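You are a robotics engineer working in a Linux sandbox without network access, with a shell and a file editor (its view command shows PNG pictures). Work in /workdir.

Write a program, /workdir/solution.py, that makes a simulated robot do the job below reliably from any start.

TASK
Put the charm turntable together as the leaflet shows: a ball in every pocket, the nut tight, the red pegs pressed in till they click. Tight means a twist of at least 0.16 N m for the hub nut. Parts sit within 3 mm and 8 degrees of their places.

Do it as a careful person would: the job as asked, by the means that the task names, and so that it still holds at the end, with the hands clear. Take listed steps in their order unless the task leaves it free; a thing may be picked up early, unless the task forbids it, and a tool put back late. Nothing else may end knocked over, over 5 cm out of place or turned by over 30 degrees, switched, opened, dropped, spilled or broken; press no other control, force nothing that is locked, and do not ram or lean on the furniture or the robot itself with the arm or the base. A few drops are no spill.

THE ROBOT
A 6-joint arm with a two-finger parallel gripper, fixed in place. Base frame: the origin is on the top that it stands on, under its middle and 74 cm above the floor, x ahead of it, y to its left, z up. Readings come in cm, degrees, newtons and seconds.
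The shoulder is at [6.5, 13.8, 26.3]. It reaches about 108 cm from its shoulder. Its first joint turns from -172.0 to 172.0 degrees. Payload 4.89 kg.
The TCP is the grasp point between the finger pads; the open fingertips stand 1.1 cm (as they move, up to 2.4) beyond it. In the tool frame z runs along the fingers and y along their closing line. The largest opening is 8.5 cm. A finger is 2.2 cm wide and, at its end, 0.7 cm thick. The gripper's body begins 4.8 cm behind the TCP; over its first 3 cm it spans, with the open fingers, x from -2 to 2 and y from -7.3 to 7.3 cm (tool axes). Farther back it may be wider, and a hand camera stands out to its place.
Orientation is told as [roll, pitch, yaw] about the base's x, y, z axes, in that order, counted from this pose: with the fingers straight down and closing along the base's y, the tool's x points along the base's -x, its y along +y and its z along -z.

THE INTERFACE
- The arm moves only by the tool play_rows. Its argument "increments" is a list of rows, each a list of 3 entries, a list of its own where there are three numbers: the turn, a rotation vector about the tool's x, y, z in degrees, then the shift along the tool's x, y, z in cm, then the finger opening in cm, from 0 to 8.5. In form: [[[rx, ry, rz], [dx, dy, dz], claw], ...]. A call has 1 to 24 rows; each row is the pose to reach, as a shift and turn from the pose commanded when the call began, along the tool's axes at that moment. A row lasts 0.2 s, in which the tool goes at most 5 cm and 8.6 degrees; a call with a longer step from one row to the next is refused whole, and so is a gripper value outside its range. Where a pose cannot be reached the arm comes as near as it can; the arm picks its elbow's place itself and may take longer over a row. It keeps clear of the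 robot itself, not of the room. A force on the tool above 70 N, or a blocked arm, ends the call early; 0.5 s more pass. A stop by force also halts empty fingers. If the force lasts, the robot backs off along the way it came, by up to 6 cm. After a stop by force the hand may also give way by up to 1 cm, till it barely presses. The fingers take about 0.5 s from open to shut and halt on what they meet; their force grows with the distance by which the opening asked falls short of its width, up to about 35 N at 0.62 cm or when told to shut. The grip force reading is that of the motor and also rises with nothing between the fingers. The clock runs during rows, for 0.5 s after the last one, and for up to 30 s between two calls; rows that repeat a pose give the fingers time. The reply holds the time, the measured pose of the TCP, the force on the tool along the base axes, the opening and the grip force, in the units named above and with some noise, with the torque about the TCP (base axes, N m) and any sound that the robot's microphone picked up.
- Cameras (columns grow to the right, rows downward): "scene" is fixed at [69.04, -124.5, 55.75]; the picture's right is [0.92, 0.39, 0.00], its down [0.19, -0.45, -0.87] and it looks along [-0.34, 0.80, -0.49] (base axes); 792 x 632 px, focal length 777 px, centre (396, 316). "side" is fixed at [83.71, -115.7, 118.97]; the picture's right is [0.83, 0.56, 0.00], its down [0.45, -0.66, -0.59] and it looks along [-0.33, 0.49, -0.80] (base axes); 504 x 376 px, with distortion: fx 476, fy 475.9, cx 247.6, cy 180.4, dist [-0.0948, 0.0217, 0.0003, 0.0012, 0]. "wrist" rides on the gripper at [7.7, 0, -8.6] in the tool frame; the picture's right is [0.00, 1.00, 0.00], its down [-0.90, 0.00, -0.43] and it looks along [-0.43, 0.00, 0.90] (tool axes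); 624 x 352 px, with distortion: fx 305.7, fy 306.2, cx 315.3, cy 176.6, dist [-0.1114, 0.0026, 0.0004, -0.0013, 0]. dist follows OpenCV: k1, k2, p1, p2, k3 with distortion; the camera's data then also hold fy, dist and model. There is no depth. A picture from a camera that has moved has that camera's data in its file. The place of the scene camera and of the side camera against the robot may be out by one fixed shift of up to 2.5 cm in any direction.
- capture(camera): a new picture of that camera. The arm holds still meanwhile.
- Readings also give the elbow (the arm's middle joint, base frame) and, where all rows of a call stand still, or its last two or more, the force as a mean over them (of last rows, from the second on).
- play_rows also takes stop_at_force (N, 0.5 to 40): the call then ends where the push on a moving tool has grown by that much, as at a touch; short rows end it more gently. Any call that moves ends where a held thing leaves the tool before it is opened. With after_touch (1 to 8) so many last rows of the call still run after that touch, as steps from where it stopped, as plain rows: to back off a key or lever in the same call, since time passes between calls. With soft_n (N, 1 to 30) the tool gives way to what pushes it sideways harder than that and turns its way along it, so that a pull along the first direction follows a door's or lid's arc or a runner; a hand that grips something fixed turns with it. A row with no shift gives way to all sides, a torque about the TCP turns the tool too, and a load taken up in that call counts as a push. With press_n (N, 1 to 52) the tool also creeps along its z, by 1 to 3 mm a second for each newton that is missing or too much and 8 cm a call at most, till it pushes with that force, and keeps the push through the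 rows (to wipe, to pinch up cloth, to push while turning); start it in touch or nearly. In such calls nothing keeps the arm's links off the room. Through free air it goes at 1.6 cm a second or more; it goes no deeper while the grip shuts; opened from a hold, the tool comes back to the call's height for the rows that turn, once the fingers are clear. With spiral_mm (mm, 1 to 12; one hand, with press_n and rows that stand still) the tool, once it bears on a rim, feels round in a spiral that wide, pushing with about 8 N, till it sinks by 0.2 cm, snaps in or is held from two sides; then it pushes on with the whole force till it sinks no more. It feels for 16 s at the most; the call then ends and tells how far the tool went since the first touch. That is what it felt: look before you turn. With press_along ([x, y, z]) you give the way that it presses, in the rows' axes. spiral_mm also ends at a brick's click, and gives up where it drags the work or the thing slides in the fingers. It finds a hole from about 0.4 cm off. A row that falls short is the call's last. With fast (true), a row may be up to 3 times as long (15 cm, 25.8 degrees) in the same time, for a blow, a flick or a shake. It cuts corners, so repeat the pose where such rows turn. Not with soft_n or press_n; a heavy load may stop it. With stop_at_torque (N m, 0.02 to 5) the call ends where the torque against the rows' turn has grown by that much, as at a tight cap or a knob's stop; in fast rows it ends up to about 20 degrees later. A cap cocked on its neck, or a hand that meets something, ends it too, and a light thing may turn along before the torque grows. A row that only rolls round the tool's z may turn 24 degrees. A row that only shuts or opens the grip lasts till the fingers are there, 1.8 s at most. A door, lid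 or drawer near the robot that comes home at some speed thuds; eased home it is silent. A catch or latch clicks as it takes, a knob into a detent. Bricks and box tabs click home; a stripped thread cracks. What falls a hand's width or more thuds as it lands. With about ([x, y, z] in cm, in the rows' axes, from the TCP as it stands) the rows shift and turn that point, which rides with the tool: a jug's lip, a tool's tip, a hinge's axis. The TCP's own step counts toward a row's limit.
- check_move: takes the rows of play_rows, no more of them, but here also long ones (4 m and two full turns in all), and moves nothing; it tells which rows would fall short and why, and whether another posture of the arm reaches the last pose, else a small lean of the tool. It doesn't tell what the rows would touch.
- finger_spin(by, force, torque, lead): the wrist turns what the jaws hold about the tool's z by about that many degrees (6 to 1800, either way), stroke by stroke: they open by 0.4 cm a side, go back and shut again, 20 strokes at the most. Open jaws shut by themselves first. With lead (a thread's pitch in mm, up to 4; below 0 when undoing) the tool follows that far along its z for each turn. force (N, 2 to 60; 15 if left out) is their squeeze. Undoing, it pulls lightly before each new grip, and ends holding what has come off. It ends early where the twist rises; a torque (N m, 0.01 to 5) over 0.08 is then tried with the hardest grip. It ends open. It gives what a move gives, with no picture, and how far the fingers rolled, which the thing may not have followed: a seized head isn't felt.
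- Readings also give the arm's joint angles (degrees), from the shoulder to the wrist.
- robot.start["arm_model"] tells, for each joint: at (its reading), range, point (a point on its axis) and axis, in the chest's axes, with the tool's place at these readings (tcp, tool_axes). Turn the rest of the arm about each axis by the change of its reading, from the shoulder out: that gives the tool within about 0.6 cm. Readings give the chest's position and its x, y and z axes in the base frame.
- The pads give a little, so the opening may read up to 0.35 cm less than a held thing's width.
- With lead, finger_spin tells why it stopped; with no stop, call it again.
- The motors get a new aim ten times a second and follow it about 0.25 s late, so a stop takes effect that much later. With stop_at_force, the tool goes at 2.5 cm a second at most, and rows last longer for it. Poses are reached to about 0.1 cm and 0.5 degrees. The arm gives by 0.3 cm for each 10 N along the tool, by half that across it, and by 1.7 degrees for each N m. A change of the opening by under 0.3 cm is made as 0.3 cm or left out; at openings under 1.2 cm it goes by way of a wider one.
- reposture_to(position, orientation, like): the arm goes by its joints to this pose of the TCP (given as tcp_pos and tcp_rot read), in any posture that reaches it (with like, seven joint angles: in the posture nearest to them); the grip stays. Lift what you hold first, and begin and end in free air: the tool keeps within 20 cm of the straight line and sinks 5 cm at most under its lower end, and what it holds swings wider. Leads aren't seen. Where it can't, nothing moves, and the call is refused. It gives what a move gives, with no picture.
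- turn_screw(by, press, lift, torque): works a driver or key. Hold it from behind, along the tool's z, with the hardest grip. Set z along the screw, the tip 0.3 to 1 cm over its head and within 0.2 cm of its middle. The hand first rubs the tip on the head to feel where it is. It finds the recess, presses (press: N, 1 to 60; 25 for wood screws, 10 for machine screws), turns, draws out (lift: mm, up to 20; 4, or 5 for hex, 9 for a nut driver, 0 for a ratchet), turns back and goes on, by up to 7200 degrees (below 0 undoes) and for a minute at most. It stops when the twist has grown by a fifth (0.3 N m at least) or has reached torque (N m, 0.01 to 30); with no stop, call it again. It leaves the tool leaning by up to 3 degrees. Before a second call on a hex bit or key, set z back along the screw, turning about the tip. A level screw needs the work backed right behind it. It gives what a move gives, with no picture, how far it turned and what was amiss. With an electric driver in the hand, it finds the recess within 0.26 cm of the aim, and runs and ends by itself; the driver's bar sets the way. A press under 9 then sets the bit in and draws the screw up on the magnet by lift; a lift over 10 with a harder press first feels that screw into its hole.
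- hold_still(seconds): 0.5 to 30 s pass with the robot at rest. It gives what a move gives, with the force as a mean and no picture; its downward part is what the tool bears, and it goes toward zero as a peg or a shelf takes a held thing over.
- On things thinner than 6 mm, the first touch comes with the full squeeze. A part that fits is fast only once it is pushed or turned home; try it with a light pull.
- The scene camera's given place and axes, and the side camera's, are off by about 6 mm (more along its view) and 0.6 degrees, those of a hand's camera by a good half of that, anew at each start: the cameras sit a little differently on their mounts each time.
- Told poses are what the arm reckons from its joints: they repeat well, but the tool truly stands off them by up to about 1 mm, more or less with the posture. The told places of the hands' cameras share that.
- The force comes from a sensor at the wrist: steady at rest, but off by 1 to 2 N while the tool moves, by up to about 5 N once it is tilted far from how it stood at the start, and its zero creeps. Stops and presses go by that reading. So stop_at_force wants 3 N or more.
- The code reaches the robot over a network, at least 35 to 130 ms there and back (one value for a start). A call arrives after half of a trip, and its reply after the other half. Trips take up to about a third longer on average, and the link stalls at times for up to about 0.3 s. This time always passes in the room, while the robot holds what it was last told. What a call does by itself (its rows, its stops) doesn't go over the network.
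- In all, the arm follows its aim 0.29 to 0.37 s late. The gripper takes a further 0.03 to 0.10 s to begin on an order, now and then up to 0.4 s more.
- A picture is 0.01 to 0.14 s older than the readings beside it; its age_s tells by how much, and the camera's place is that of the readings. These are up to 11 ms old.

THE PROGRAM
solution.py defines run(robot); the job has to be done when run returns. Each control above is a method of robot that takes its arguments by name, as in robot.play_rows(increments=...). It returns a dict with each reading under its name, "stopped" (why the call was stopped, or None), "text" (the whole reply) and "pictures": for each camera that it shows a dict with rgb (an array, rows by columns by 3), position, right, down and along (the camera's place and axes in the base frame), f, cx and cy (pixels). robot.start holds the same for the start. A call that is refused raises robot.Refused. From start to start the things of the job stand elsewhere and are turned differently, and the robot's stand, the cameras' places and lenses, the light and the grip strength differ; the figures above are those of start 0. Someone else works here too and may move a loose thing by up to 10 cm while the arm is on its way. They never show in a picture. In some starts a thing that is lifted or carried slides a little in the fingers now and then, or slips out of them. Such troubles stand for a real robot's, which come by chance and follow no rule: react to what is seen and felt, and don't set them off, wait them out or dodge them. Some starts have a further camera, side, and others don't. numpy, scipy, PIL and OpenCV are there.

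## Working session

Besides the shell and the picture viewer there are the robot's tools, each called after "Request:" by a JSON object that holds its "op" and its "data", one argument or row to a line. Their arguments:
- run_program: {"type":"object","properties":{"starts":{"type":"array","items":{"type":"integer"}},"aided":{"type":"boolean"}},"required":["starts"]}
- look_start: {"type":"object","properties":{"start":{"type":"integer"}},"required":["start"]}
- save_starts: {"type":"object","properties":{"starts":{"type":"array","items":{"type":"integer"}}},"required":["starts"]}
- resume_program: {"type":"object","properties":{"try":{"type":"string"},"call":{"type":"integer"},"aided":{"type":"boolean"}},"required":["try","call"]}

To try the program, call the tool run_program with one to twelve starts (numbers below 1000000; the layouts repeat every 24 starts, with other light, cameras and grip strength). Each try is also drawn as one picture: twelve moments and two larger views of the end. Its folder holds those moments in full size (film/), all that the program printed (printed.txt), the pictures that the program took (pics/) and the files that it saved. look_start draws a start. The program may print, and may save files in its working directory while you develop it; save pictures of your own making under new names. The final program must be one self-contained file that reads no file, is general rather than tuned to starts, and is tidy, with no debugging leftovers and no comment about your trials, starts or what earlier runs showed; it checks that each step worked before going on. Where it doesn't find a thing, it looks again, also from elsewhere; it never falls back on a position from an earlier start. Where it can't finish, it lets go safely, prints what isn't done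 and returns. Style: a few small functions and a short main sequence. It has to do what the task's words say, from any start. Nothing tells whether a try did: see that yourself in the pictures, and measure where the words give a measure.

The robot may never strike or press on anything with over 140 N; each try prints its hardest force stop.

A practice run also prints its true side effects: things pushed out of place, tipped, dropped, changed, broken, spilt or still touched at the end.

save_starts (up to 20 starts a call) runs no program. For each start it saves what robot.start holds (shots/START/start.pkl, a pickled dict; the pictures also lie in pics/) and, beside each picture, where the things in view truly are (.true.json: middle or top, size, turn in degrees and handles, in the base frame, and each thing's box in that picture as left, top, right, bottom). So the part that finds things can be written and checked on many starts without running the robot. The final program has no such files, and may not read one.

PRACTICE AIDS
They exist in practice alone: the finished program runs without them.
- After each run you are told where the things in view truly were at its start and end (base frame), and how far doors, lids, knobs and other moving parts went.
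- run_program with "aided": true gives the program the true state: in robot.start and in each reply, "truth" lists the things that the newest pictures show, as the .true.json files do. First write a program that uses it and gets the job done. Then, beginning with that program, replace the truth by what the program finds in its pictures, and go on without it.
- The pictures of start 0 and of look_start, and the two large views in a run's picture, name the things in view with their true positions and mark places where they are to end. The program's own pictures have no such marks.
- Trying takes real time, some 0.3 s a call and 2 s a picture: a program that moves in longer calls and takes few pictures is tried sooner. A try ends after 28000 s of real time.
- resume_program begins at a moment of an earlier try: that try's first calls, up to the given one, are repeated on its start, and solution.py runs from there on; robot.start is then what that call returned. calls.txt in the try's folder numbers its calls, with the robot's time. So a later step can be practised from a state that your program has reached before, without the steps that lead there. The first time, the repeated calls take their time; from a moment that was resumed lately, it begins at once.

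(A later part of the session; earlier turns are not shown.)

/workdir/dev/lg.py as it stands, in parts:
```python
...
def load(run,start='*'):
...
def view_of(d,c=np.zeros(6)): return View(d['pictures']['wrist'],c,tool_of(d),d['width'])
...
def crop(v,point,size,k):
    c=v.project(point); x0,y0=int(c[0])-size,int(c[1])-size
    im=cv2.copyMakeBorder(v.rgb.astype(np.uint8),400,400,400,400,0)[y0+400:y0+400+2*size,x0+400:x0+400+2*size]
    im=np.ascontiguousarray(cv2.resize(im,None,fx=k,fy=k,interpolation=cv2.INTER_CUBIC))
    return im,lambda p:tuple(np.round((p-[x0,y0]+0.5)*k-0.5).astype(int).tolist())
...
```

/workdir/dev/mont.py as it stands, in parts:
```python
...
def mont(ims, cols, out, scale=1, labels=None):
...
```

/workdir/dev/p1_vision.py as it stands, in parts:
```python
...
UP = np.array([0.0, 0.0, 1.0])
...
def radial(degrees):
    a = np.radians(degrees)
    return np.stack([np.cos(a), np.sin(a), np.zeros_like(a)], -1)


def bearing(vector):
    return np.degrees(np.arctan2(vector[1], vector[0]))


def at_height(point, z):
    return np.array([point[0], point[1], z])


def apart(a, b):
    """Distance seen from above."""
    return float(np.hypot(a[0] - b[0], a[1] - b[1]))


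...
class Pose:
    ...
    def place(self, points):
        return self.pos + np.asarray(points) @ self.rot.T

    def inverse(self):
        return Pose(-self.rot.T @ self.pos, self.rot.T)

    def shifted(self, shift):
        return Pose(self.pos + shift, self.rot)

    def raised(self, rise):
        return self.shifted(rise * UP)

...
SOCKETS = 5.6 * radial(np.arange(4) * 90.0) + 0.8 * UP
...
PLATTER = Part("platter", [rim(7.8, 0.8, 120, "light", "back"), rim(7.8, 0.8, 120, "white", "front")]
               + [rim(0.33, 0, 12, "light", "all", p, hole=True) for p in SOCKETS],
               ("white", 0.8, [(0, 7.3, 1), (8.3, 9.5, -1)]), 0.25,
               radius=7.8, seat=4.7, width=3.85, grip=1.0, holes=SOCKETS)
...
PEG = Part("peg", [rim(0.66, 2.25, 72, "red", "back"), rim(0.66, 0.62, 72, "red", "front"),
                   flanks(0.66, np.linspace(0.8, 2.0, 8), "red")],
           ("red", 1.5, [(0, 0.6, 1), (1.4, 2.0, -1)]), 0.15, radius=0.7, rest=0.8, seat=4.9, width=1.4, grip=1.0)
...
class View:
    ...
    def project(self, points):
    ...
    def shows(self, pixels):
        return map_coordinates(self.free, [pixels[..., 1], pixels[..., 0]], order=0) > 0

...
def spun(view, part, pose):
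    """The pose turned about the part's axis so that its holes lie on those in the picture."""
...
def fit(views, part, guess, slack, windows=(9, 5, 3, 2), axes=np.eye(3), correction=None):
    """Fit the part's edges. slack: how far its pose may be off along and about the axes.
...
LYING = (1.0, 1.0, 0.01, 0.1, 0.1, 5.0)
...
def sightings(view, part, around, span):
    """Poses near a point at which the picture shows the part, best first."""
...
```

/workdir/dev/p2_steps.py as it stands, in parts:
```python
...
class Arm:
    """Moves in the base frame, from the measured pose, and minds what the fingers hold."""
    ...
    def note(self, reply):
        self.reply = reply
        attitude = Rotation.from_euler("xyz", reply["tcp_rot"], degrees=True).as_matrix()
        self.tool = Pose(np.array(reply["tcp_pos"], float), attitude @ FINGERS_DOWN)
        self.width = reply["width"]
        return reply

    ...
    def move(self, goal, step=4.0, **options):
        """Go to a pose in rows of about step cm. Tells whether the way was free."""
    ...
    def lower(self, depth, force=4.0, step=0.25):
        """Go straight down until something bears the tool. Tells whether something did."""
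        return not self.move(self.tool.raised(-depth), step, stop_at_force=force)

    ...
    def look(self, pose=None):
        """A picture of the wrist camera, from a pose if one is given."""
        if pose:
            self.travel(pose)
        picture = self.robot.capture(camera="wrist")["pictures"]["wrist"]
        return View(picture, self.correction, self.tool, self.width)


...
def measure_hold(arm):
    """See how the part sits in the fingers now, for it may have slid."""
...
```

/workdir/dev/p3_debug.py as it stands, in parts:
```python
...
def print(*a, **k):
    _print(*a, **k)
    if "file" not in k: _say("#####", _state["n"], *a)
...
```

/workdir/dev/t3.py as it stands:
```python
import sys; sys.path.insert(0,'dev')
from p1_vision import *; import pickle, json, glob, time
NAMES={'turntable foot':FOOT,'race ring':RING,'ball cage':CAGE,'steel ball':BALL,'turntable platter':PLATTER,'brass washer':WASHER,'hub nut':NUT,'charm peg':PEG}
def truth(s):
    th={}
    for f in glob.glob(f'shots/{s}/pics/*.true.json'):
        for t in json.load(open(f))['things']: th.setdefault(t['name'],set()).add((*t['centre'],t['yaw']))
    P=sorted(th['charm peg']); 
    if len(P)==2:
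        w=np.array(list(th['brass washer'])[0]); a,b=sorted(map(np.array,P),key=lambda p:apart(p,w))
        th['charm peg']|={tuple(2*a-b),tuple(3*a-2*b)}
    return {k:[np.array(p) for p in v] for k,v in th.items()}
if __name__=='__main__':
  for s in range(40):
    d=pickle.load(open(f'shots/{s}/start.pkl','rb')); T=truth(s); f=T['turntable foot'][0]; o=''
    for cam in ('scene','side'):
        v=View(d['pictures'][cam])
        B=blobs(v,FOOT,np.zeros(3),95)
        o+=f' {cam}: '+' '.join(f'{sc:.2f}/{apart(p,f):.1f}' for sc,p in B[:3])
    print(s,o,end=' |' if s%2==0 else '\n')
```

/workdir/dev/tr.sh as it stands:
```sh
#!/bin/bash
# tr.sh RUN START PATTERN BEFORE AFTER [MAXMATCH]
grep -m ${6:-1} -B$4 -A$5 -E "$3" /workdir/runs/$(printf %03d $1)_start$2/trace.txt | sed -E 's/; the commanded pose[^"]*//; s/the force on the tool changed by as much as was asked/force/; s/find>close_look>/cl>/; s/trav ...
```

```bash
cd /workdir && for s in 2 14 35; do echo "== $s"; grep -E "press_home|#####|fit_peg>(lower|take>lift|take>grasp>grip|bring)|measure_hold peg|measure peg" runs/021_start$s/trace.txt | sed -E 's/; the commanded pose[^"]*//; s/the force on the tool changed by as much as was asked/force/; s/fit_peg>//; s/travel>move/tm/; s/stop_at_force/saf/; s/ T \[[^]]*\]//; s/\[\(.TRUE.*//' | cut -c1-170 | head -75; done | head -130
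```

```text
== 2
     fit measure peg [ 30.74 -81.47   0.79] tilt 0.1 share 0.95 moved [ 0. -0.  0.] 
     measure peg [ 30.74 -81.47   0.8 ] tilt 0.0 
357 take>grasp>grip 3  t 681.7 [30.72, -81.52, 4.24] [-0.2, -0.1, -82.3] F [-0.5, 0.0, 1.0] w 1.37 25.1 
358 take>lift>move 6  t 683.6 [30.74, -81.5, 6.2] [-0.2, -0.1, -82.3] F [-0.2, 0.2, -0.6] w 1.37 24.8 
##### 360 peg: the peg is not in the fingers
     fit measure peg [ 35.7  -82.12   0.77] tilt 0.1 share 0.94 moved [-0.   -0.   -0.02] 
     measure peg [ 35.69 -82.1    0.8 ] tilt 0.0 
384 take>grasp>grip 3  t 729.8 [35.69, -82.06, 4.25] [0.1, 0.2, -78.8] F [-0.4, 0.2, 1.3] w 1.37 23.6 
385 take>lift>move 6  t 731.7 [35.71, -82.06, 6.24] [0.1, 0.3, -78.8] F [0.0, 0.0, -0.5] w 1.37 23.9 
389 bring>tm 5  t 739.1 [24.65, -40.18, 15.06] [0.3, 0.4, -87.4] F [0.0, 0.0, 0.4] w 1.37 23.7 
390 bring>tm 4  t 740.6 [24.72, -40.26, 9.74] [-0.1, 0.2, -87.4] F [-0.5, 0.3, 0.4] w 1.37 23.5 
391 PIC 94 bring>measure_hold>look
     fit measure_hold peg [ 24.73 -40.31   6.29] tilt 0.2 share 0.67 moved [ 0.01 -0.01 -0.  ] 
392 bring>settle>move 2  t 741.8 [24.64, -40.2, 9.77] [0.4, -0.1, -87.4] F [-0.4, 0.0, 0.6] w 1.37 23.9 
393 lower>move 16 {'saf': 4} t 745.0 [24.65, -40.23, 8.9] [0.4, -0.1, -87.4] F [-0.2, 0.0, 2.0] w 1.37 24.1 ["stopped in row 13: force"]
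394 press_home>move 5  t 746.7 [24.68, -40.24, 8.81] [0.4, -0.1, -87.4] F [0.7, 1.3, 7.1] w 1.37 23.4 
395 press_home>move 5  t 748.4 [24.71, -40.24, 8.73] [0.5, -0.1, -87.4] F [1.1, 2.6, 11.2] w 1.37 23.5 
396 press_home>move 5  t 750.1 [24.73, -40.27, 8.56] [0.5, -0.1, -87.4] F [0.7, 3.3, 16.9] w 1.37 24.4 
397 press_home>move 5  t 751.9 [24.73, -40.29, 8.47] [0.5, -0.2, -87.4] F [1.3, 2.9, 20.9] w 1.37 23.2 
398 press_home>move 5  t 753.6 [24.71, -40.4, 8.27] [0.4, -0.4, -87.4] F [0.0, 0.6, 22.8] w 1.37 23.3 
399 press_home>move 4  t 755.1 [24.73, -40.43, 8.01] [0.5, -0.6, -87.4] F [-1.2, 0.6, 24.7] w 1.37 23.5 
400 press_home>move 4  t 756.6 [24.71, -40.42, 7.85] [0.4, -0.7, -87.4] F [0.8, 0.9, 28.5] w 1.37 23.6 
401 press_home>move 4  t 758.1 [24.73, -40.42, 7.84] [0.3, -0.8, -87.5] F [0.9, 3.2, 37.3] w 1.37 23.6 
402 press_home>move 4  t 759.6 [24.74, -40.42, 7.82] [0.3, -0.9, -87.5] F [2.4, 7.4, 43.6] w 1.37 23.4 
403 press_home>move 4  t 761.1 [24.76, -40.43, 7.81] [0.1, -1.0, -87.6] F [2.5, 9.6, 52.2] w 1.37 23.6 
404 press_home>move 9  t 763.6 [24.68, -40.42, 7.88] [0.3, -0.4, -87.4] F [0.2, 0.2, 11.4] w 1.37 23.7 
##### 404 peg: the peg did not click
     fit measure peg [ 45.62 -83.43   0.71] tilt 0.1 share 0.94 moved [ 0.   -0.01 -0.  ] 
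     measure peg [ 45.6  -83.37   0.8 ] tilt 0.0 
430 take>grasp>grip 3  t 810.7 [45.55, -83.11, 4.36] [0.2, -8.0, -73.3] F [0.1, -0.2, 0.6] w 1.37 24.8 
431 take>lift>move 6  t 812.6 [45.54, -83.1, 6.34] [0.2, -8.0, -73.3] F [-0.1, -0.2, -0.1] w 1.37 24.7 
435 bring>tm 5  t 820.7 [24.75, -40.02, 15.09] [0.3, -7.9, -87.6] F [-0.4, -0.8, 1.0] w 1.37 24.4 
436 bring>tm 4  t 822.2 [24.58, -39.95, 9.78] [0.3, -7.9, -87.6] F [0.1, -0.2, 0.9] w 1.37 24.9 
437 PIC 102 bring>measure_hold>look
     fit measure_hold peg [ 24.61 -40.06   6.2 ] tilt 0.1 share 0.55 moved [-0.    0.14 -0.02] 
438 bring>settle>move 2  t 823.4 [24.62, -40.03, 9.88] [0.1, -8.1, -87.2] F [-0.3, -0.4, 0.8] w 1.37 25.1 
439 lower>move 16 {'saf': 4} t 826.4 [24.63, -40.07, 9.15] [0.1, -8.1, -87.2] F [0.1, -0.2, 1.8] w 1.37 24.5 ["stopped in row 12: force"]
440 press_home>move 5  t 828.0 [24.65, -40.15, 9.11] [0.1, -8.3, -87.2] F [0.6, 0.7, 8.2] w 1.37 24.9 
441 press_home>move 5  t 829.8 [24.72, -40.18, 9.09] [0.2, -8.3, -87.2] F [0.8, 3.7, 16.9] w 1.37 25.4 
442 press_home>move 5  t 831.5 [24.71, -40.2, 9.06] [0.3, -8.5, -87.2] F [1.5, 3.3, 21.3] w 1.37 25.0 
443 press_home>move 5  t 833.2 [24.7, -40.2, 8.8] [0.3, -8.6, -87.2] F [1.3, 3.3, 23.6] w 1.37 25.3 
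444 press_home>move 5  t 834.9 [24.74, -40.22, 8.56] [0.1, -8.7, -87.2] F [0.6, 2.5, 25.5] w 1.33 25.0 
445 press_home>move 5  t 836.6 [24.75, -40.23, 8.3] [0.1, -8.7, -87.2] F [0.3, 2.8, 26.8] w 1.33 24.5 
446 press_home>move 5  t 838.3 [24.72, -40.24, 8.01] [0.1, -8.7, -87.2] F [0.6, 2.3, 26.1] w 1.33 23.7 
447 press_home>move 4  t 839.8 [24.72, -40.24, 7.94] [0.0, -8.7, -87.3] F [1.1, 3.3, 32.3] w 1.33 23.6 
448 press_home>move 4  t 841.3 [24.73, -40.24, 7.93] [0.0, -8.7, -87.4] F [1.1, 5.1, 40.3] w 1.33 23.7 
449 press_home>move 4  t 842.8 [24.73, -40.24, 7.91] [0.0, -8.8, -87.3] F [3.0, 5.8, 47.9] w 1.33 24.4 
450 press_home>move 4  t 844.3 [24.73, -40.24, 7.9] [-0.1, -8.7, -87.3] F [3.0, 7.1, 56.2] w 1.33 24.2 
451 press_home>move 10  t 847.0 [24.7, -40.23, 7.95] [0.0, -8.3, -87.1] F [1.1, -1.0, 13.4] w 1.33 23.4 
##### 451 peg: the peg did not click
     fit measure peg [ 40.66 -82.75   0.77] tilt 0.0 share 0.93 moved [-0.01  0.    0.01] 
     measure peg [ 40.65 -82.74   0.8 ] tilt 0.0 
477 take>grasp>grip 3  t 894.8 [40.65, -82.66, 4.25] [-0.1, -1.7, -75.8] F [-0.1, 0.1, 1.4] w 1.37 25.2 
478 take>lift>move 6  t 896.7 [40.65, -82.66, 6.28] [-0.1, -1.7, -75.8] F [-0.3, -0.1, -0.4] w 1.37 24.9 
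482 bring>tm 5  t 904.4 [24.68, -40.29, 14.93] [-0.1, -1.7, -88.5] F [0.2, -0.3, 0.5] w 1.37 24.8 
483 bring>tm 4  t 905.9 [24.72, -40.24, 9.77] [-0.1, -1.7, -88.5] F [-0.1, -0.6, 0.7] w 1.37 25.3 
484 PIC 110 bring>measure_hold>look
     fit measure_hold peg [ 24.73 -40.31   6.32] tilt 0.0 share 0.68 moved [ 0.01  0.01 -0.  ] 
485 lower>move 16 {'saf': 4} t 909.1 [24.72, -40.25, 8.91] [-0.1, -1.6, -88.5] F [0.8, 0.0, 2.0] w 1.37 26.0 ["stopped in row 13: force"]
486 press_home>move 5  t 910.8 [24.76, -40.27, 8.82] [0.0, -1.6, -88.5] F [0.6, 1.9, 8.0] w 1.37 25.6 
487 press_home>move 5  t 912.5 [24.73, -40.26, 8.62] [0.0, -1.5, -88.5] F [1.5, 3.8, 10.8] w 1.37 25.8 
488 press_home>move 5  t 914.2 [24.74, -40.28, 8.5] [0.1, -1.5, -88.5] F [1.3, 3.9, 16.7] w 1.37 25.4 
489 press_home>move 5  t 915.9 [24.8, -40.26, 8.27] [0.0, -1.7, -88.5] F [1.9, 5.8, 18.8] w 1.37 25.5 ['heard: snap']
490 press_home>move 4  t 917.4 [24.69, -40.28, 8.33] [0.0, -1.5, -88.4] F [1.5, 1.8, 3.1] w 1.37 25.8 
     fit measure peg [ 35.23 -88.14  -1.33] tilt 0.0 share 0.58 moved [-0.05  0.04  0.24] 
     measure peg None
     fit measure peg [ 35.25 -88.17  -1.38] tilt 0.1 share 0.61 moved [-0.08  0.08  0.29] 
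     measure peg None
##### 680 peg: the peg was not found
##### 680 Not done: peg
== 14
##### 306 washer: the washer is not in the fingers
     fit measure peg [ 34.84 -85.85   0.88] tilt 0.1 share 0.96 moved [-0.01  0.01  0.01] 
     measure peg [ 34.85 -85.89   0.8 ] tilt 0.0 
377 take>grasp>grip 3  t 770.8 [34.86, -85.76, 4.29] [-0.2, -4.1, -79.9] F [-1.0, -0.5, 1.1] w 1.37 27.1 
378 take>lift>move 6  t 772.8 [34.85, -85.73, 6.29] [-0.2, -4.1, -79.9] F [-1.2, -0.6, -0.1] w 1.37 27.5 
##### 380 peg: the peg is not in the fingers
     fit measure peg [ 25.41 -82.7    0.68] tilt 0.1 share 0.92 moved [0.   0.01 0.  ] 
     measure peg [ 25.41 -82.64   0.8 ] tilt 0.0 
404 take>grasp>grip 3  t 819.9 [25.39, -82.63, 4.27] [-0.1, 0.1, -86.4] F [-0.9, -0.6, 0.3] w 1.37 26.3 
405 take>lift>move 6  t 821.9 [25.4, -82.6, 6.27] [-0.1, 0.1, -86.4] F [-1.1, -0.5, 0.3] w 1.37 26.1 
409 bring>tm 8  t 830.0 [32.39, -45.14, 15.03] [-0.3, -0.1, -127.1] F [-1.1, -1.3, 0.7] w 1.37 25.9 
410 bring>tm 4  t 831.5 [32.51, -45.24, 9.72] [-0.1, 0.2, -127.1] F [-1.0, -0.7, 1.0] w 1.37 25.7 
411 PIC 101 bring>measure_hold>look
     fit measure_hold peg [ 32.54 -45.18   6.25] tilt 0.1 share 0.44 moved [ 0.04  0.06 -0.  ] 
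412 bring>settle>move 2  t 832.8 [32.36, -45.19, 9.73] [-0.1, 0.3, -127.1] F [-1.0, -0.8, 0.9] w 1.37 25.6 
413 bring>settle>move 2  t 834.0 [32.52, -45.25, 9.85] [-0.3, -0.1, -127.1] F [-1.4, -0.7, 0.3] w 1.37 25.8 
414 bring>settle>move 2  t 835.2 [32.37, -45.16, 9.74] [0.4, 0.1, -127.1] F [-1.1, -1.0, 0.7] w 1.37 26.3 
415 bring>settle>move 2  t 836.4 [32.41, -45.29, 9.74] [-0.3, -0.1, -127.1] F [-1.2, -0.5, 0.9] w 1.37 25.7 
416 lower>move 16 {'saf': 4} t 839.5 [32.4, -45.33, 8.95] [-0.3, -0.1, -127.1] F [-0.9, -0.6, 2.2] w 1.37 26.0 ["stopped in row 13: force"]
417 press_home>move 5  t 841.3 [32.4, -45.34, 8.9] [-0.3, -0.2, -127.1] F [-0.9, -0.4, 8.0] w 1.37 25.6 
418 press_home>move 5  t 843.1 [32.4, -45.36, 8.91] [-0.1, -0.3, -127.1] F [-0.7, 0.0, 13.1] w 1.37 25.6 
419 press_home>move 5  t 844.8 [32.44, -45.42, 8.86] [-0.1, -0.3, -127.1] F [-0.6, 0.8, 20.6] w 1.37 25.8 
420 press_home>move 5  t 846.6 [32.52, -45.4, 8.67] [0.1, -0.4, -127.0] F [0.4, 1.0, 23.2] w 1.37 25.1 
421 press_home>move 5  t 848.4 [32.55, -45.38, 8.43] [0.2, -0.3, -127.0] F [2.0, 1.4, 24.6] w 1.37 26.4 
422 press_home>move 5  t 850.1 [32.59, -45.37, 8.21] [0.3, -0.3, -127.0] F [2.1, 2.6, 28.1] w 1.37 25.7 
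423 press_home>move 4  t 851.7 [32.62, -45.41, 8.1] [0.3, -0.4, -127.0] F [2.5, 2.9, 30.4] w 1.37 25.3 
424 press_home>move 4  t 853.3 [32.69, -45.47, 7.86] [0.5, -0.5, -127.0] F [5.9, 2.6, 32.3] w 1.33 25.5 
425 press_home>move 4  t 854.9 [32.71, -45.5, 7.84] [0.4, -0.6, -127.1] F [5.5, 4.7, 39.8] w 1.33 25.2 
426 press_home>move 4  t 856.4 [32.72, -45.51, 7.83] [0.3, -0.8, -127.1] F [6.1, 4.7, 47.6] w 1.33 24.9 
427 press_home>move 4  t 858.0 [32.73, -45.52, 7.82] [0.2, -0.7, -127.1] F [5.8, 6.7, 55.0] w 1.33 24.8 
428 press_home>move 10  t 860.8 [32.64, -45.39, 7.85] [0.1, 0.0, -126.4] F [5.7, -0.4, 15.6] w 1.33 24.5 
##### 428 peg: the peg did not click
     fit measure peg [ 30.15 -84.28   0.74] tilt 0.0 share 0.91 moved [0.   0.01 0.  ] 
     measure peg [ 30.14 -84.25   0.8 ] tilt 0.0 
454 take>grasp>grip 3  t 908.4 [30.22, -84.22, 4.27] [0.4, 0.4, -82.8] F [-0.4, -1.4, 1.4] w 1.37 27.2 
455 take>lift>move 6  t 910.4 [30.18, -84.22, 6.19] [0.4, 0.4, -82.8] F [-0.7, -0.8, 0.0] w 1.37 28.1 
459 bring>tm 9  t 918.9 [32.42, -45.39, 15.04] [0.5, 0.3, -128.7] F [-0.7, -0.9, 0.7] w 1.37 27.5 
460 bring>tm 4  t 920.5 [32.5, -45.33, 9.79] [0.4, 0.4, -129.2] F [-0.5, -0.9, 0.6] w 1.37 27.4 
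461 PIC 109 bring>measure_hold>look
     fit measure_hold peg [ 32.52 -45.34   6.32] tilt 0.0 share 0.45 moved [ 0.02  0.02 -0.  ] 
462 bring>settle>move 2  t 921.8 [32.4, -45.37, 9.71] [0.4, 0.4, -129.2] F [-0.4, -0.8, 0.7] w 1.37 27.3 
463 lower>move 16 {'saf': 4} t 924.5 [32.47, -45.36, 9.05] [0.4, 0.4, -129.2] F [0.4, -0.2, 1.5] w 1.37 27.8 ["stopped in row 11: force"]
464 press_home>move 5  t 926.3 [32.44, -45.32, 8.94] [0.5, 0.5, -129.2] F [2.2, 0.8, 5.0] w 1.37 27.5 
465 press_home>move 5  t 928.1 [32.45, -45.33, 8.84] [0.6, 0.5, -129.2] F [2.4, 1.2, 9.9] w 1.37 26.6 
466 press_home>move 5  t 929.9 [32.48, -45.42, 8.75] [0.7, 0.4, -129.2] F [2.9, 1.6, 15.4] w 1.37 27.5 
467 press_home>move 5  t 931.6 [32.49, -45.47, 8.57] [0.8, 0.4, -129.2] F [2.4, 2.1, 20.1] w 1.37 27.9 
468 press_home>move 5  t 933.4 [32.49, -45.51, 8.48] [0.8, 0.1, -129.2] F [-0.1, 0.2, 23.3] w 1.37 27.1 
469 press_home>move 5  t 935.2 [32.46, -45.56, 8.29] [0.8, 0.1, -129.2] F [-0.9, 0.1, 24.5] w 1.33 27.8 
470 press_home>move 4  t 936.7 [32.51, -45.56, 7.89] [0.8, -0.1, -129.2] F [0.9, -0.2, 23.6] w 1.33 27.3 ['heard: snap']
471 press_home>move 5  t 938.5 [32.4, -45.38, 7.92] [0.6, 0.2, -129.1] F [0.4, -1.0, 8.5] w 1.33 27.8 
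     fit measure peg [ 39.69 -87.45   0.87] tilt 0.0 share 0.86 moved [-0.01  0.01 -0.01] 
     measure peg [ 39.7 -87.5   0.8] tilt 0.0 
484 take>grasp>grip 3  t 958.2 [39.61, -87.19, 4.36] [0.0, -9.8, -77.4] F [-0.3, -0.6, 0.7] w 1.37 25.4 
485 take>lift>move 6  t 960.1 [39.65, -87.18, 6.39] [0.0, -9.8, -77.4] F [-0.9, -0.7, -0.1] w 1.37 26.1 
489 bring>tm 5  t 968.0 [24.89, -42.39, 15.02] [-0.3, -9.6, -82.5] F [-0.2, -0.7, 0.5] w 1.37 26.2 
490 bring>tm 4  t 969.6 [24.91, -42.44, 9.78] [0.4, -9.9, -82.6] F [-0.3, -0.7, 0.6] w 1.37 25.8 
491 PIC 114 bring>measure_hold>look
     fit measure_hold peg [ 24.97 -42.72   6.21] tilt 0.4 share 0.76 moved [-0.01  0.04 -0.01] 
```

```bash
cd /workdir && W=260 dev/tr.sh 21 2 "##### 360" 3 0; W=260 dev/tr.sh 21 14 "##### 380" 3 0;  W=260 dev/tr.sh 21 14 "##### 306" 3 0; W=260 dev/tr.sh 21 35 "##### .*washer" 3 0; python3 - <<'E'
exec(open('/workdir/dev/lg.py').read())
ims=[]
for s,ks in ((2,(94,102,110)),(14,(101,109,114))):
    L,c=load(21,s)
    for k in ks:
        v=view_of(L[k][1],c)
        p=v.tool.place([0,0,3.2])
        im,f=crop(v,p,50,5); ims.append(im)
mont(ims,3) if True else None
E
cat dev/mont.py
```

```text
358 fit_peg>take>lift>move 6  t 683.6 [30.74, -81.5, 6.2] [-0.2, -0.1, -82.3] F [-0.2, 0.2, -0.6] w 1.37 24.8 
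359 fit_peg>hole_near>holes>inspect>look>travel>rise>move 5  t 685.3 [30.71, -81.48, 15.05] [-0.2, -0.1, -82.3] F [-0.3, 0.4, -0.5] w 1.37 24.7 
360 fit_peg>hole_near>holes>inspect>look>tm 16  t 688.5 [23.9, -52.73, 19.22] [0.2, -0.3, -84.7] F [-0.5, 0.0, -0.1] w 0.43 0.1 ['heard: thud', 'stopped in row 13: the held thing left the tool
##### 360 peg: the peg is not in the fingers
378 fit_peg>take>lift>move 6  t 772.8 [34.85, -85.73, 6.29] [-0.2, -4.1, -79.9] F [-1.2, -0.6, -0.1] w 1.37 27.5 
379 fit_peg>hole_near>holes>inspect>look>travel>rise>move 5  t 774.6 [34.82, -85.72, 14.98] [-0.2, -4.1, -79.9] F [-1.1, -0.8, 0.5] w 1.37 27.4 
380 fit_peg>hole_near>holes>inspect>look>tm 16  t 777.8 [29.21, -54.65, 19.23] [0.1, -0.8, -79.9] F [-1.1, -0.8, 0.0] w 0.44 0.1 ['heard: thud', 'stopped in row 14: the held thing left the tool
##### 380 peg: the peg is not in the fingers
304 fos>take>lift>move 6  t 490.1 [19.21, -80.48, 6.61] [0.0, 0.1, -90.5] F [-0.7, -0.2, 0.7] w 2.59 29.0 
305 fos>bring>travel>rise>move 5  t 491.9 [19.23, -80.46, 14.97] [0.0, 0.1, -90.5] F [-0.9, 0.1, 0.4] w 2.59 29.2 
306 fos>bring>tm 16  t 493.8 [24.58, -66.45, 14.97] [-0.1, 0.0, -85.7] F [-0.7, -0.3, 0.6] w 1.63 0.0 ['heard: thud', 'stopped in row 7: the held thing left the tool
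##### 306 washer: the washer is not in the fingers
301 fos>take>grasp>tm 2  t 439.5 [51.27, 58.57, 8.59] [-0.1, 0.4, 41.4] F [-0.1, 0.2, -0.5] w 4.03 0.1 
302 fos>take>grasp>move 10 {'saf': 5} t 442.2 [51.37, 58.6, 4.57] [-0.2, -0.3, 42.0] F [-0.3, 0.1, 0.6] w 4.03 0.0 
303 fos>take>grasp>grip 3  t 444.3 [51.39, 58.57, 4.82] [0.1, -0.4, 42.0] F [-0.5, -0.7, 5.9] w 1.71 0.0 
##### 303 washer: the washer is not in the fingers
import sys, cv2, numpy as np
def mont(ims, cols, out, scale=1, labels=None):
    ims=[cv2.resize(i,None,fx=scale,fy=scale,interpolation=cv2.INTER_CUBIC) for i in ims]
    H=max(i.shape[0] for i in ims); W=max(i.shape[1] for i in ims)
    rows=-(-len(ims)//cols)
    m=np.zeros((H*rows,W*cols,3),np.uint8)
    for k,i in enumerate(ims):
        i=np.ascontiguousarray(i[:,:,::-1])
        if labels: cv2.putText(i,str(labels[k]),(3,14),0,0.5,(0,255,0),1)
        m[(k//cols)*H:(k//cols)*H+i.shape[0],(k%cols)*W:(k%cols)*W+i.shape[1]]=i
    cv2.imwrite(out,m)Traceback (most recent call last):
  File "<stdin>", line 9, in <module>
TypeError: mont() missing 1 required positional argument: 'out'
```

```bash
cd /workdir && cat >> dev/lg.py <<'E'
_mont=mont
def mont(ims,cols,scale=1,labels=None): _mont(ims,cols,'/workdir/dev/m.png',scale,labels)
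E
python3 - <<'E'
exec(open('/workdir/dev/lg.py').read())
ims=[]
for s,ks in ((2,(94,102,110)),(14,(101,109,114))):
    L,c=load(21,s)
    for k in ks:
        v=view_of(L[k][1],c)
        p=v.tool.place([0,0,2.8])
        im,f=crop(v,p,55,4); ims.append(im)
mont(ims,3)
E
```

```text
(no output)
```

View /workdir/dev/m.png

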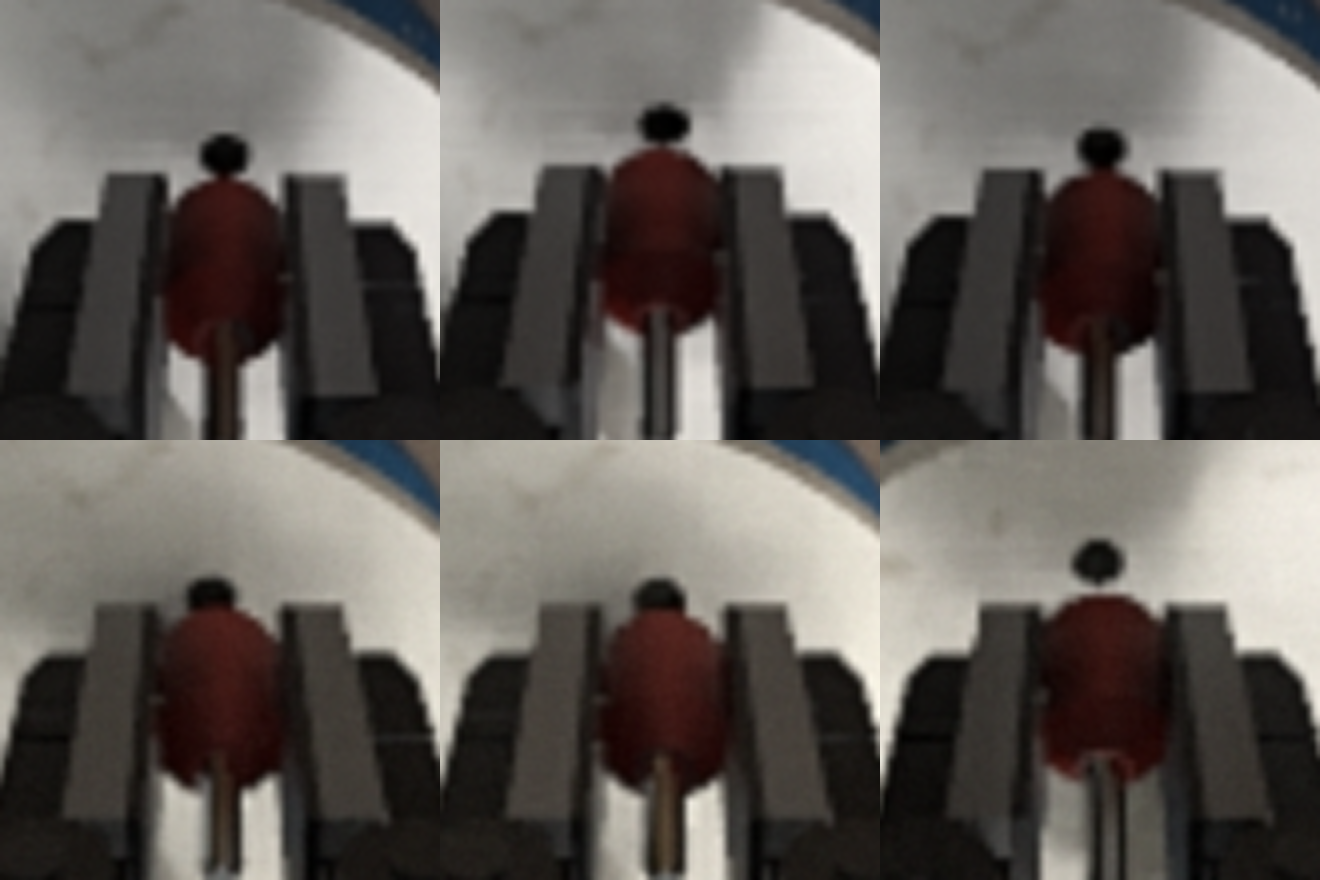

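```bash
cd /workdir && python3 - <<'E'
exec(open('/workdir/dev/lg.py').read())
ims=[]
for s,Ps in ((14,([30.8,-60.7,0.7],[27.0,-76.5,0.7])),(2,([47.0,-85.4,2.1],))):
    L,c=load(21,s)
    for P in Ps:
        P=np.array(P); cand=[]
        for k,(t,d) in enumerate(L):
            if k<112 or 'wrist' not in d['pictures']: continue
            v=view_of(d,c); px=v.project(P)
            if v.shows(px[None]).all() and 30<px[0]<590 and 30<px[1]<320: cand.append((np.linalg.norm(v.camera.pos-P),k))
        cand.sort(); print(s,P,cand[:5])
        for dist,k in cand[:3]:
            v=view_of(L[k][1],c); im,f=crop(v,P,45,5); ims.append(im)
mont(ims,3)
for k in (-1,):
    print([(t['centre'],t.get('size'),t.get('tilt'),t.get('foot_top_z')) for tt,d in L[-30:] for t in d.get('truth') or [] if t['name']=='charm peg'][-8:])
E
ls runs/021_start14/film | head -20
```

```text
14 [ 30.8 -60.7   0.7] [(np.float64(17.482911131664014), 137), (np.float64(25.757787289568213), 136), (np.float64(28.471014979238024), 149), (np.float64(28.494877668364268), 161), (np.float64(28.539582025988622), 139)]
14 [ 27.  -76.5   0.7] [(np.float64(16.679409529620827), 119), (np.float64(17.138659920324777), 123), (np.float64(18.086392093308064), 159), (np.float64(23.89159431757697), 118), (np.float64(25.50267145163307), 122)]
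2 [ 47.  -85.4   2.1] [(np.float64(17.354530305242662), 133), (np.float64(18.30863610974463), 123), (np.float64(20.881620213465197), 135), (np.float64(20.984277692116954), 125), (np.float64(21.138579009955084), 119)]
[([47.0, -85.4, 2.1], [1.4, 1.4, 4.2], 90, [1.1, 3.1]), ([24.7, -40.3, 7.0], [1.4, 1.4, 4.2], 1, [4.9, 9.1]), ([47.0, -85.4, 2.1], [1.4, 1.4, 4.2], 90, [1.1, 3.1]), ([24.7, -40.3, 7.0], [1.4, 1.4, 4.2], 1, [4.9, 9.1]), ([47.0, -85.4, 2.1], [1.4, 1.4, 4.2], 90, [1.1, 3.1]), ([24.7, -40.3, 7.0], [1.4, 1.4, 4.2], 1, [4.9, 9.1]), ([47.0, -85.4, 2.1], [1.4, 1.4, 4.2], 90, [1.1, 3.1]), ([24.7, -40.3, 7.0], [1.4, 1.4, 4.2], 1, [4.9, 9.1])]
00_0s.png
01_30s.png
02_78s.png
03_118s.png
04_168s.png
05_237s.png
06_367s.png
07_519s.png
08_719s.png
09_845s.png
10_1042s.png
11_1164s.png
```

View /workdir/dev/m.png

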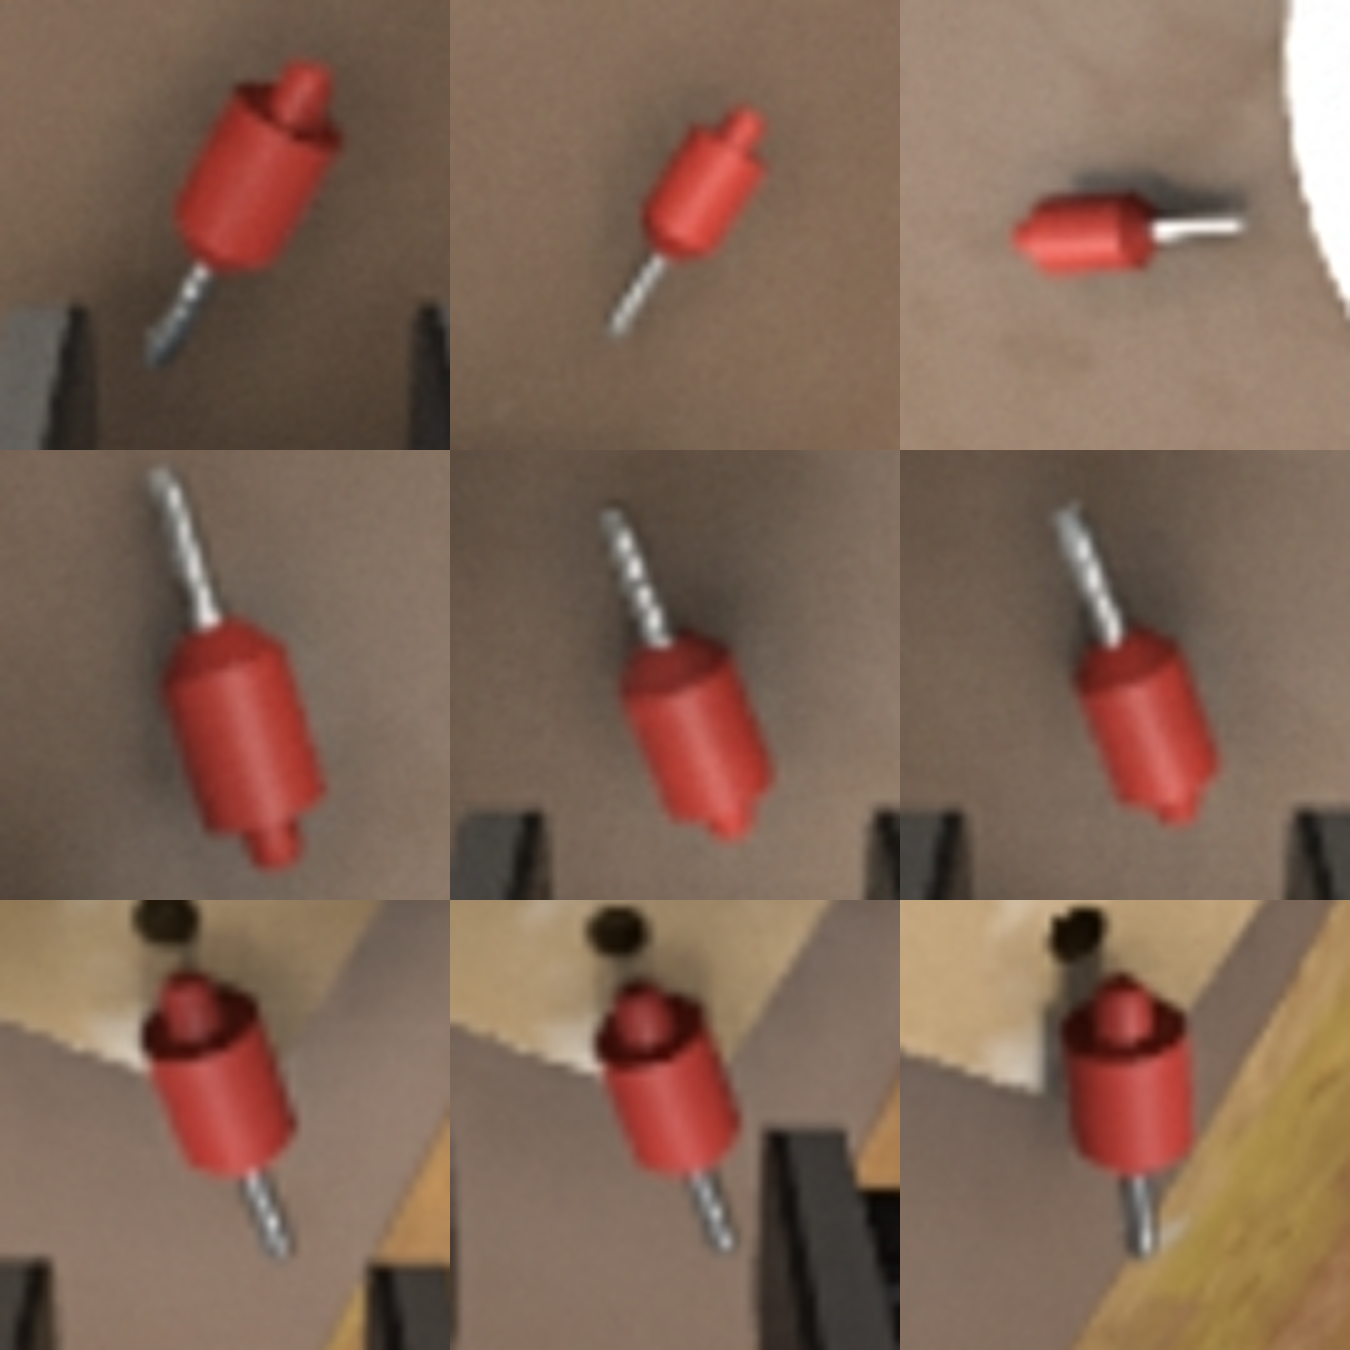

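```bash
cd /workdir && cat > dev/exp.sh <<'E'
#!/bin/bash
# exp.sh FILE : build an experiment
cd /workdir; cat dev/p1_vision.py dev/p2_steps.py dev/$1 dev/p3_debug.py > solution.py
python3 -c "import ast;ast.parse(open('solution.py').read())" && echo built
E
chmod +x dev/exp.sh; grep -h "fit calibrate" runs/021_start2/trace.txt runs/021_start14/trace.txt | sed 's/.*\] \[/[/' ; grep "fit measure_axis" runs/021_start2/trace.txt | tail -2 | cut -c1-100; grep "fit measure_axis" runs/021_start14/trace.txt | tail -2| cut -c1-100
cat > dev/e1.py <<'E'

def run(robot):
    arm = Arm(robot)
    print(robot.start["text"][:900])
    def raw(rot, shift):
        r = arm.note(robot.play_rows(increments=[[list(rot), list(shift), 0.4]] * 2))
        print(np.round(arm.tool.pos, 2), r["tcp_rot"], r["joint_angles"] if "joint_angles" in r else "")
    print([k for k in robot.start])
    raw([0, 0, 0], [0, 0, -1.0])
    for d in ([0.02, 0, 0], [0, 0.02, 0], [0, 0, 0.02]):
        print("step", d)
        for k in range(10):
            raw([0, 0, 0], d)
    print("back")
    for d in ([-0.05, 0, 0], [0, -0.05, 0]):
        for k in range(4):
            raw([0, 0, 0], d)
    print("rot")
    for k in range(6):
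        raw([0.15, 0, 0], [0, 0, 0])
    print("down")
    for k in range(6):
        raw([0, 0, 0], [0, 0, 0.17])
E
dev/exp.sh e1.py
```

```text
[ 0.094 -0.31  -0.49  -0.002 -0.013 -0.348]
[-0.193  0.293 -0.125 -0.442  0.117  0.154]
     fit measure_axis platter [ 22.5  -45.4    4.72] tilt 0.0 share 0.92 moved [ 0.02 -0.01  0.02] [
     fit measure_axis platter [ 22.47 -45.48   4.7 ] tilt 0.0 share 0.90 moved [ 0.01 -0.   -0.  ] [
     fit measure_axis platter [ 27.49 -47.81   4.7 ] tilt 0.0 share 0.91 moved [-0.04 -0.01  0.  ] [
     fit measure_axis platter [ 27.43 -47.81   4.71] tilt 0.0 share 0.90 moved [-0.01 -0.01  0.01] [
built
```

Request:
{"op": "resume_program", "data": {
  "try": "runs/021_start2",
  "call": 392,
  "aided": true
}}

```text
start 2: the program ran to its end; ended at 798 s after 51 calls; force stops 0; side effects: vt peg2 is still touched; picture: runs/022_start2/film.png
truly, at the start (base frame, cm): turntable foot middle [22.5, -45.4, 4.6], turned 85.0 degrees; race ring middle [13.5, -63.5, 1.2], turned 118.0 degrees; ball cage middle [33.2, -67.9, 0.8], turned 68.0 degrees; steel ball middle [41.7, -32.0, 1.9], turned 71.0 degrees; steel ball middle [43.0, -28.0, 1.9], turned 71.0 degrees; steel ball middle [44.4, -24.0, 1.9], turned 71.0 degrees; steel ball middle [45.7, -20.1, 1.9], turned 71.0 degrees; steel ball middle [37.7, -30.7, 1.9], turned 71.0 degrees; steel ball middle [39.1, -26.7, 1.9], turned 71.0 degrees; steel ball middle [40.4, -22.7, 1.9], turned 71.0 degrees; steel ball middle [41.7, -18.7, 1.9], turned 71.0 degrees; turntable platter middle [14.2, -27.0, 1.3], turned 92.0 degrees; brass washer middle [24.3, -80.6, 2.3], turned 83.0 degrees; hub nut middle [44.0, -49.2, 0.9], turned 89.0 degrees; charm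 peg middle [45.6, -83.4, 2.9], turned 83.0 degrees; charm peg middle [40.7, -82.7, 2.9], turned 83.0 degrees
truly, at the end (base frame, cm): turntable foot middle [22.5, -45.4, 4.6], turned 85.0 degrees; race ring middle [22.4, -45.4, 2.9], turned 130.0 degrees; ball cage middle [22.5, -45.4, 3.9], turned 61.0 degrees; steel ball middle [26.8, -44.2, 3.9], turned 2.0 degrees; steel ball middle [23.8, -49.6, 3.9], turned 46.0 degrees; steel ball middle [18.7, -43.3, 3.9], turned 62.0 degrees; steel ball middle [26.4, -47.5, 3.9], turned 62.0 degrees; steel ball middle [24.7, -41.5, 3.9], turned 40.0 degrees; steel ball middle [20.5, -49.2, 3.9], turned 36.0 degrees; steel ball middle [18.3, -46.6, 3.9], turned -21.0 degrees; steel ball middle [21.3, -41.2, 3.9], turned 30.0 degrees; turntable platter middle [22.6, -45.4, 6.0], turned 113.0 degrees; brass washer middle [22.5, -45.4, 7.5], turned 80.0 degrees; hub nut middle [22.5, -45.4, 8.7], turned 141.0 degrees; charm peg middle [45.6, -83.4, 2.9], turned 83.0 degrees; charm peg middle [40.7, -82.7, 2.9], turned 83.0 degrees
stopped', 'text', 'time', 'tcp_pos', 'tcp_rot', 'contact_force', 'wrist_torque', 'width', 'grip_force', 'joint angles', 'elbow', "joints allow a turn about the tool's z of", 'chest position', 'chest axes', 'truth', 'pictures', 'arm_model']
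[ 24.63 -40.2   10.76] [0.4, -0.1, -87.4] 
step [0.02, 0, 0]
[ 24.63 -40.19  10.75] [0.4, -0.1, -87.4] 
[ 24.63 -40.19  10.75] [0.4, -0.1, -87.4] 
[ 24.63 -40.2   10.75] [0.4, -0.1, -87.4] 
[ 24.63 -40.19  10.75] [0.4, -0.1, -87.4] 
[ 24.63 -40.2   10.75] [0.4, -0.1, -87.4] 
[ 24.69 -40.11  10.74] [0.4, -0.1, -87.4] 
[ 24.69 -40.11  10.74] [0.4, -0.1, -87.4] 
[ 24.6  -40.04  10.76] [0.4, -0.1, -87.4] 
[ 24.61 -40.05  10.75] [0.4, -0.1, -87.4] 
[ 24.61 -40.04  10.75] [0.4, -0.1, -87.4] 
step [0, 0.02, 0]
[ 24.61 -40.04  10.75] [0.4, -0.1, -87.4] 
[ 24.63 -39.99  10.75] [0.4, -0.1, -87.4] 
[ 24.67 -39.97  10.75] [0.4, -0.1, -87.4] 
[ 24.76 -40.01  10.74] [0.4, -0.1, -87.4] 
[ 24.77 -40.01  10.74] [0.4, -0.1, -87.4] 
[ 24.77 -40.01  10.74] [0.4, -0.1, -87.4] 
[ 24.77 -40.01  10.74] [0.4, -0.1, -87.4] 
[ 24.77 -40.01  10.74] [0.4, -0.1, -87.4] 
[ 24.77 -40.01  10.74] [0.4, -0.1, -87.4] 
[ 24.84 -40.06  10.75] [0.4, -0.1, -87.4] 
step [0, 0, 0.02]
[ 24.84 -40.06  10.75] [0.4, -0.1, -87.4] 
[ 24.84 -40.06  10.75] [0.4, -0.1, -87.4] 
[ 24.84 -40.06  10.75] [0.4, -0.1, -87.4] 
[ 24.84 -40.06  10.75] [0.4, -0.1, -87.4] 
[ 24.86 -40.    10.67] [0.4, -0.1, -87.4] 
[ 24.86 -40.01  10.67] [0.4, -0.1, -87.4] 
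[ 24.86 -40.    10.67] [0.4, -0.1, -87.4] 
[ 24.86 -40.01  10.67] [0.4, -0.1, -87.4] 
[ 24.89 -40.    10.55] [0.4, -0.1, -87.4] 
[ 24.89 -40.    10.56] [0.4, -0.1, -87.4] 
back
[ 24.89 -40.    10.56] [0.4, -0.1, -87.4] 
[ 24.82 -40.1   10.56] [0.4, -0.1, -87.4] 
[ 24.82 -40.1   10.56] [0.4, -0.1, -87.4] 
[ 24.86 -40.23  10.53] [0.4, -0.1, -87.4] 
[ 24.86 -40.23  10.54] [0.4, -0.1, -87.4] 
[ 24.76 -40.17  10.54] [0.4, -0.1, -87.4] 
[ 24.72 -40.24  10.53] [0.4, -0.1, -87.4] 
[ 24.63 -40.19  10.54] [0.4, -0.1, -87.4] 
rot
[ 24.63 -40.19  10.54] [0.4, -0.1, -87.4] 
[ 24.64 -40.2   10.54] [-0.1, 0.2, -87.4] 
[ 24.64 -40.2   10.54] [0.0, 0.2, -87.4] 
[ 24.64 -40.2   10.54] [0.0, 0.2, -87.4] 
[ 24.65 -40.19  10.53] [-0.3, -0.2, -87.4] 
[ 24.67 -40.23  10.58] [-0.8, 0.1, -87.4] 
down
[ 24.65 -40.22  10.37] [-0.7, 0.1, -87.4] 
[ 24.66 -40.22  10.26] [-0.7, 0.1, -87.4] 
[ 24.65 -40.22  10.07] [-0.7, 0.1, -87.4] 
[ 24.63 -40.21   9.87] [-0.7, 0.1, -87.4] 
[ 24.65 -40.21   9.71] [-0.7, 0.1, -87.4] 
[ 24.66 -40.2    9.57] [-0.7, 0.1, -87.4]
```

```bash
cd /workdir && cat > dev/e2.py <<'E'

def run(robot):
    arm = Arm(robot); arm.opening = 0.4
    arm.correction = np.array([0.094, -0.31, -0.49, -0.002, -0.013, -0.348])
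    axis = np.array([22.48, -45.42, 0])
    arm.load = PEG
    arm.hold = arm.tool.inverse() @ Pose(np.array([24.65, -40.25, 6.32]))
    measure_hold(arm)
    base = arm.tool
    out = radial(bearing(base.pos - axis)); tan = np.cross(UP, out)
    for d in [0 * out, 0.1 * out, 0.2 * out, 0.3 * out, -0.1 * out, -0.2 * out, -0.3 * out, 0.1 * tan, 0.2 * tan, -0.1 * tan, -0.2 * tan]:
        arm.move(base.shifted(d), 0.3)
        view = arm.look()
        pl = sightings(view, PLATTER, axis + 4.7 * UP, 3)
        tip = (arm.tool @ arm.hold).pos
        pose, share = fit([view], PLATTER, spun(view, PLATTER, Pose(axis + 4.7 * UP)), LYING, (5, 3, 2))
        socket = min(pose.place(SOCKETS), key=lambda s: apart(s, tip))
        off = tip - socket
        arm.lower(1.4, 4, 0.1)
        rec = [(round(arm.load_height, 2), arm.reply["contact_force"][2])]
        for k in range(2):
            arm.move(arm.tool.raised(-0.3), 0.1)
            rec.append((round(arm.load_height, 2), arm.reply["contact_force"][2]))
        f = np.array(arm.reply["contact_force"])
        print("off", round(off @ out, 2), round(off @ tan, 2), round(share, 2), pose.pos.round(2), [(float(a), b) for a, b in rec], "F", round(f @ out, 1), round(f @ tan, 1), "snap" in arm.reply["text"])
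        arm.move(arm.tool.raised(0.5), 0.1)
        arm.move(Pose(at_height(arm.tool.pos, base.pos[2]), arm.tool.rot), 0.2)
        arm.move(Pose(at_height(arm.tool.pos, base.pos[2]), arm.tool.rot), 0.2)
E
dev/exp.sh e2.py
```

```text
built
```

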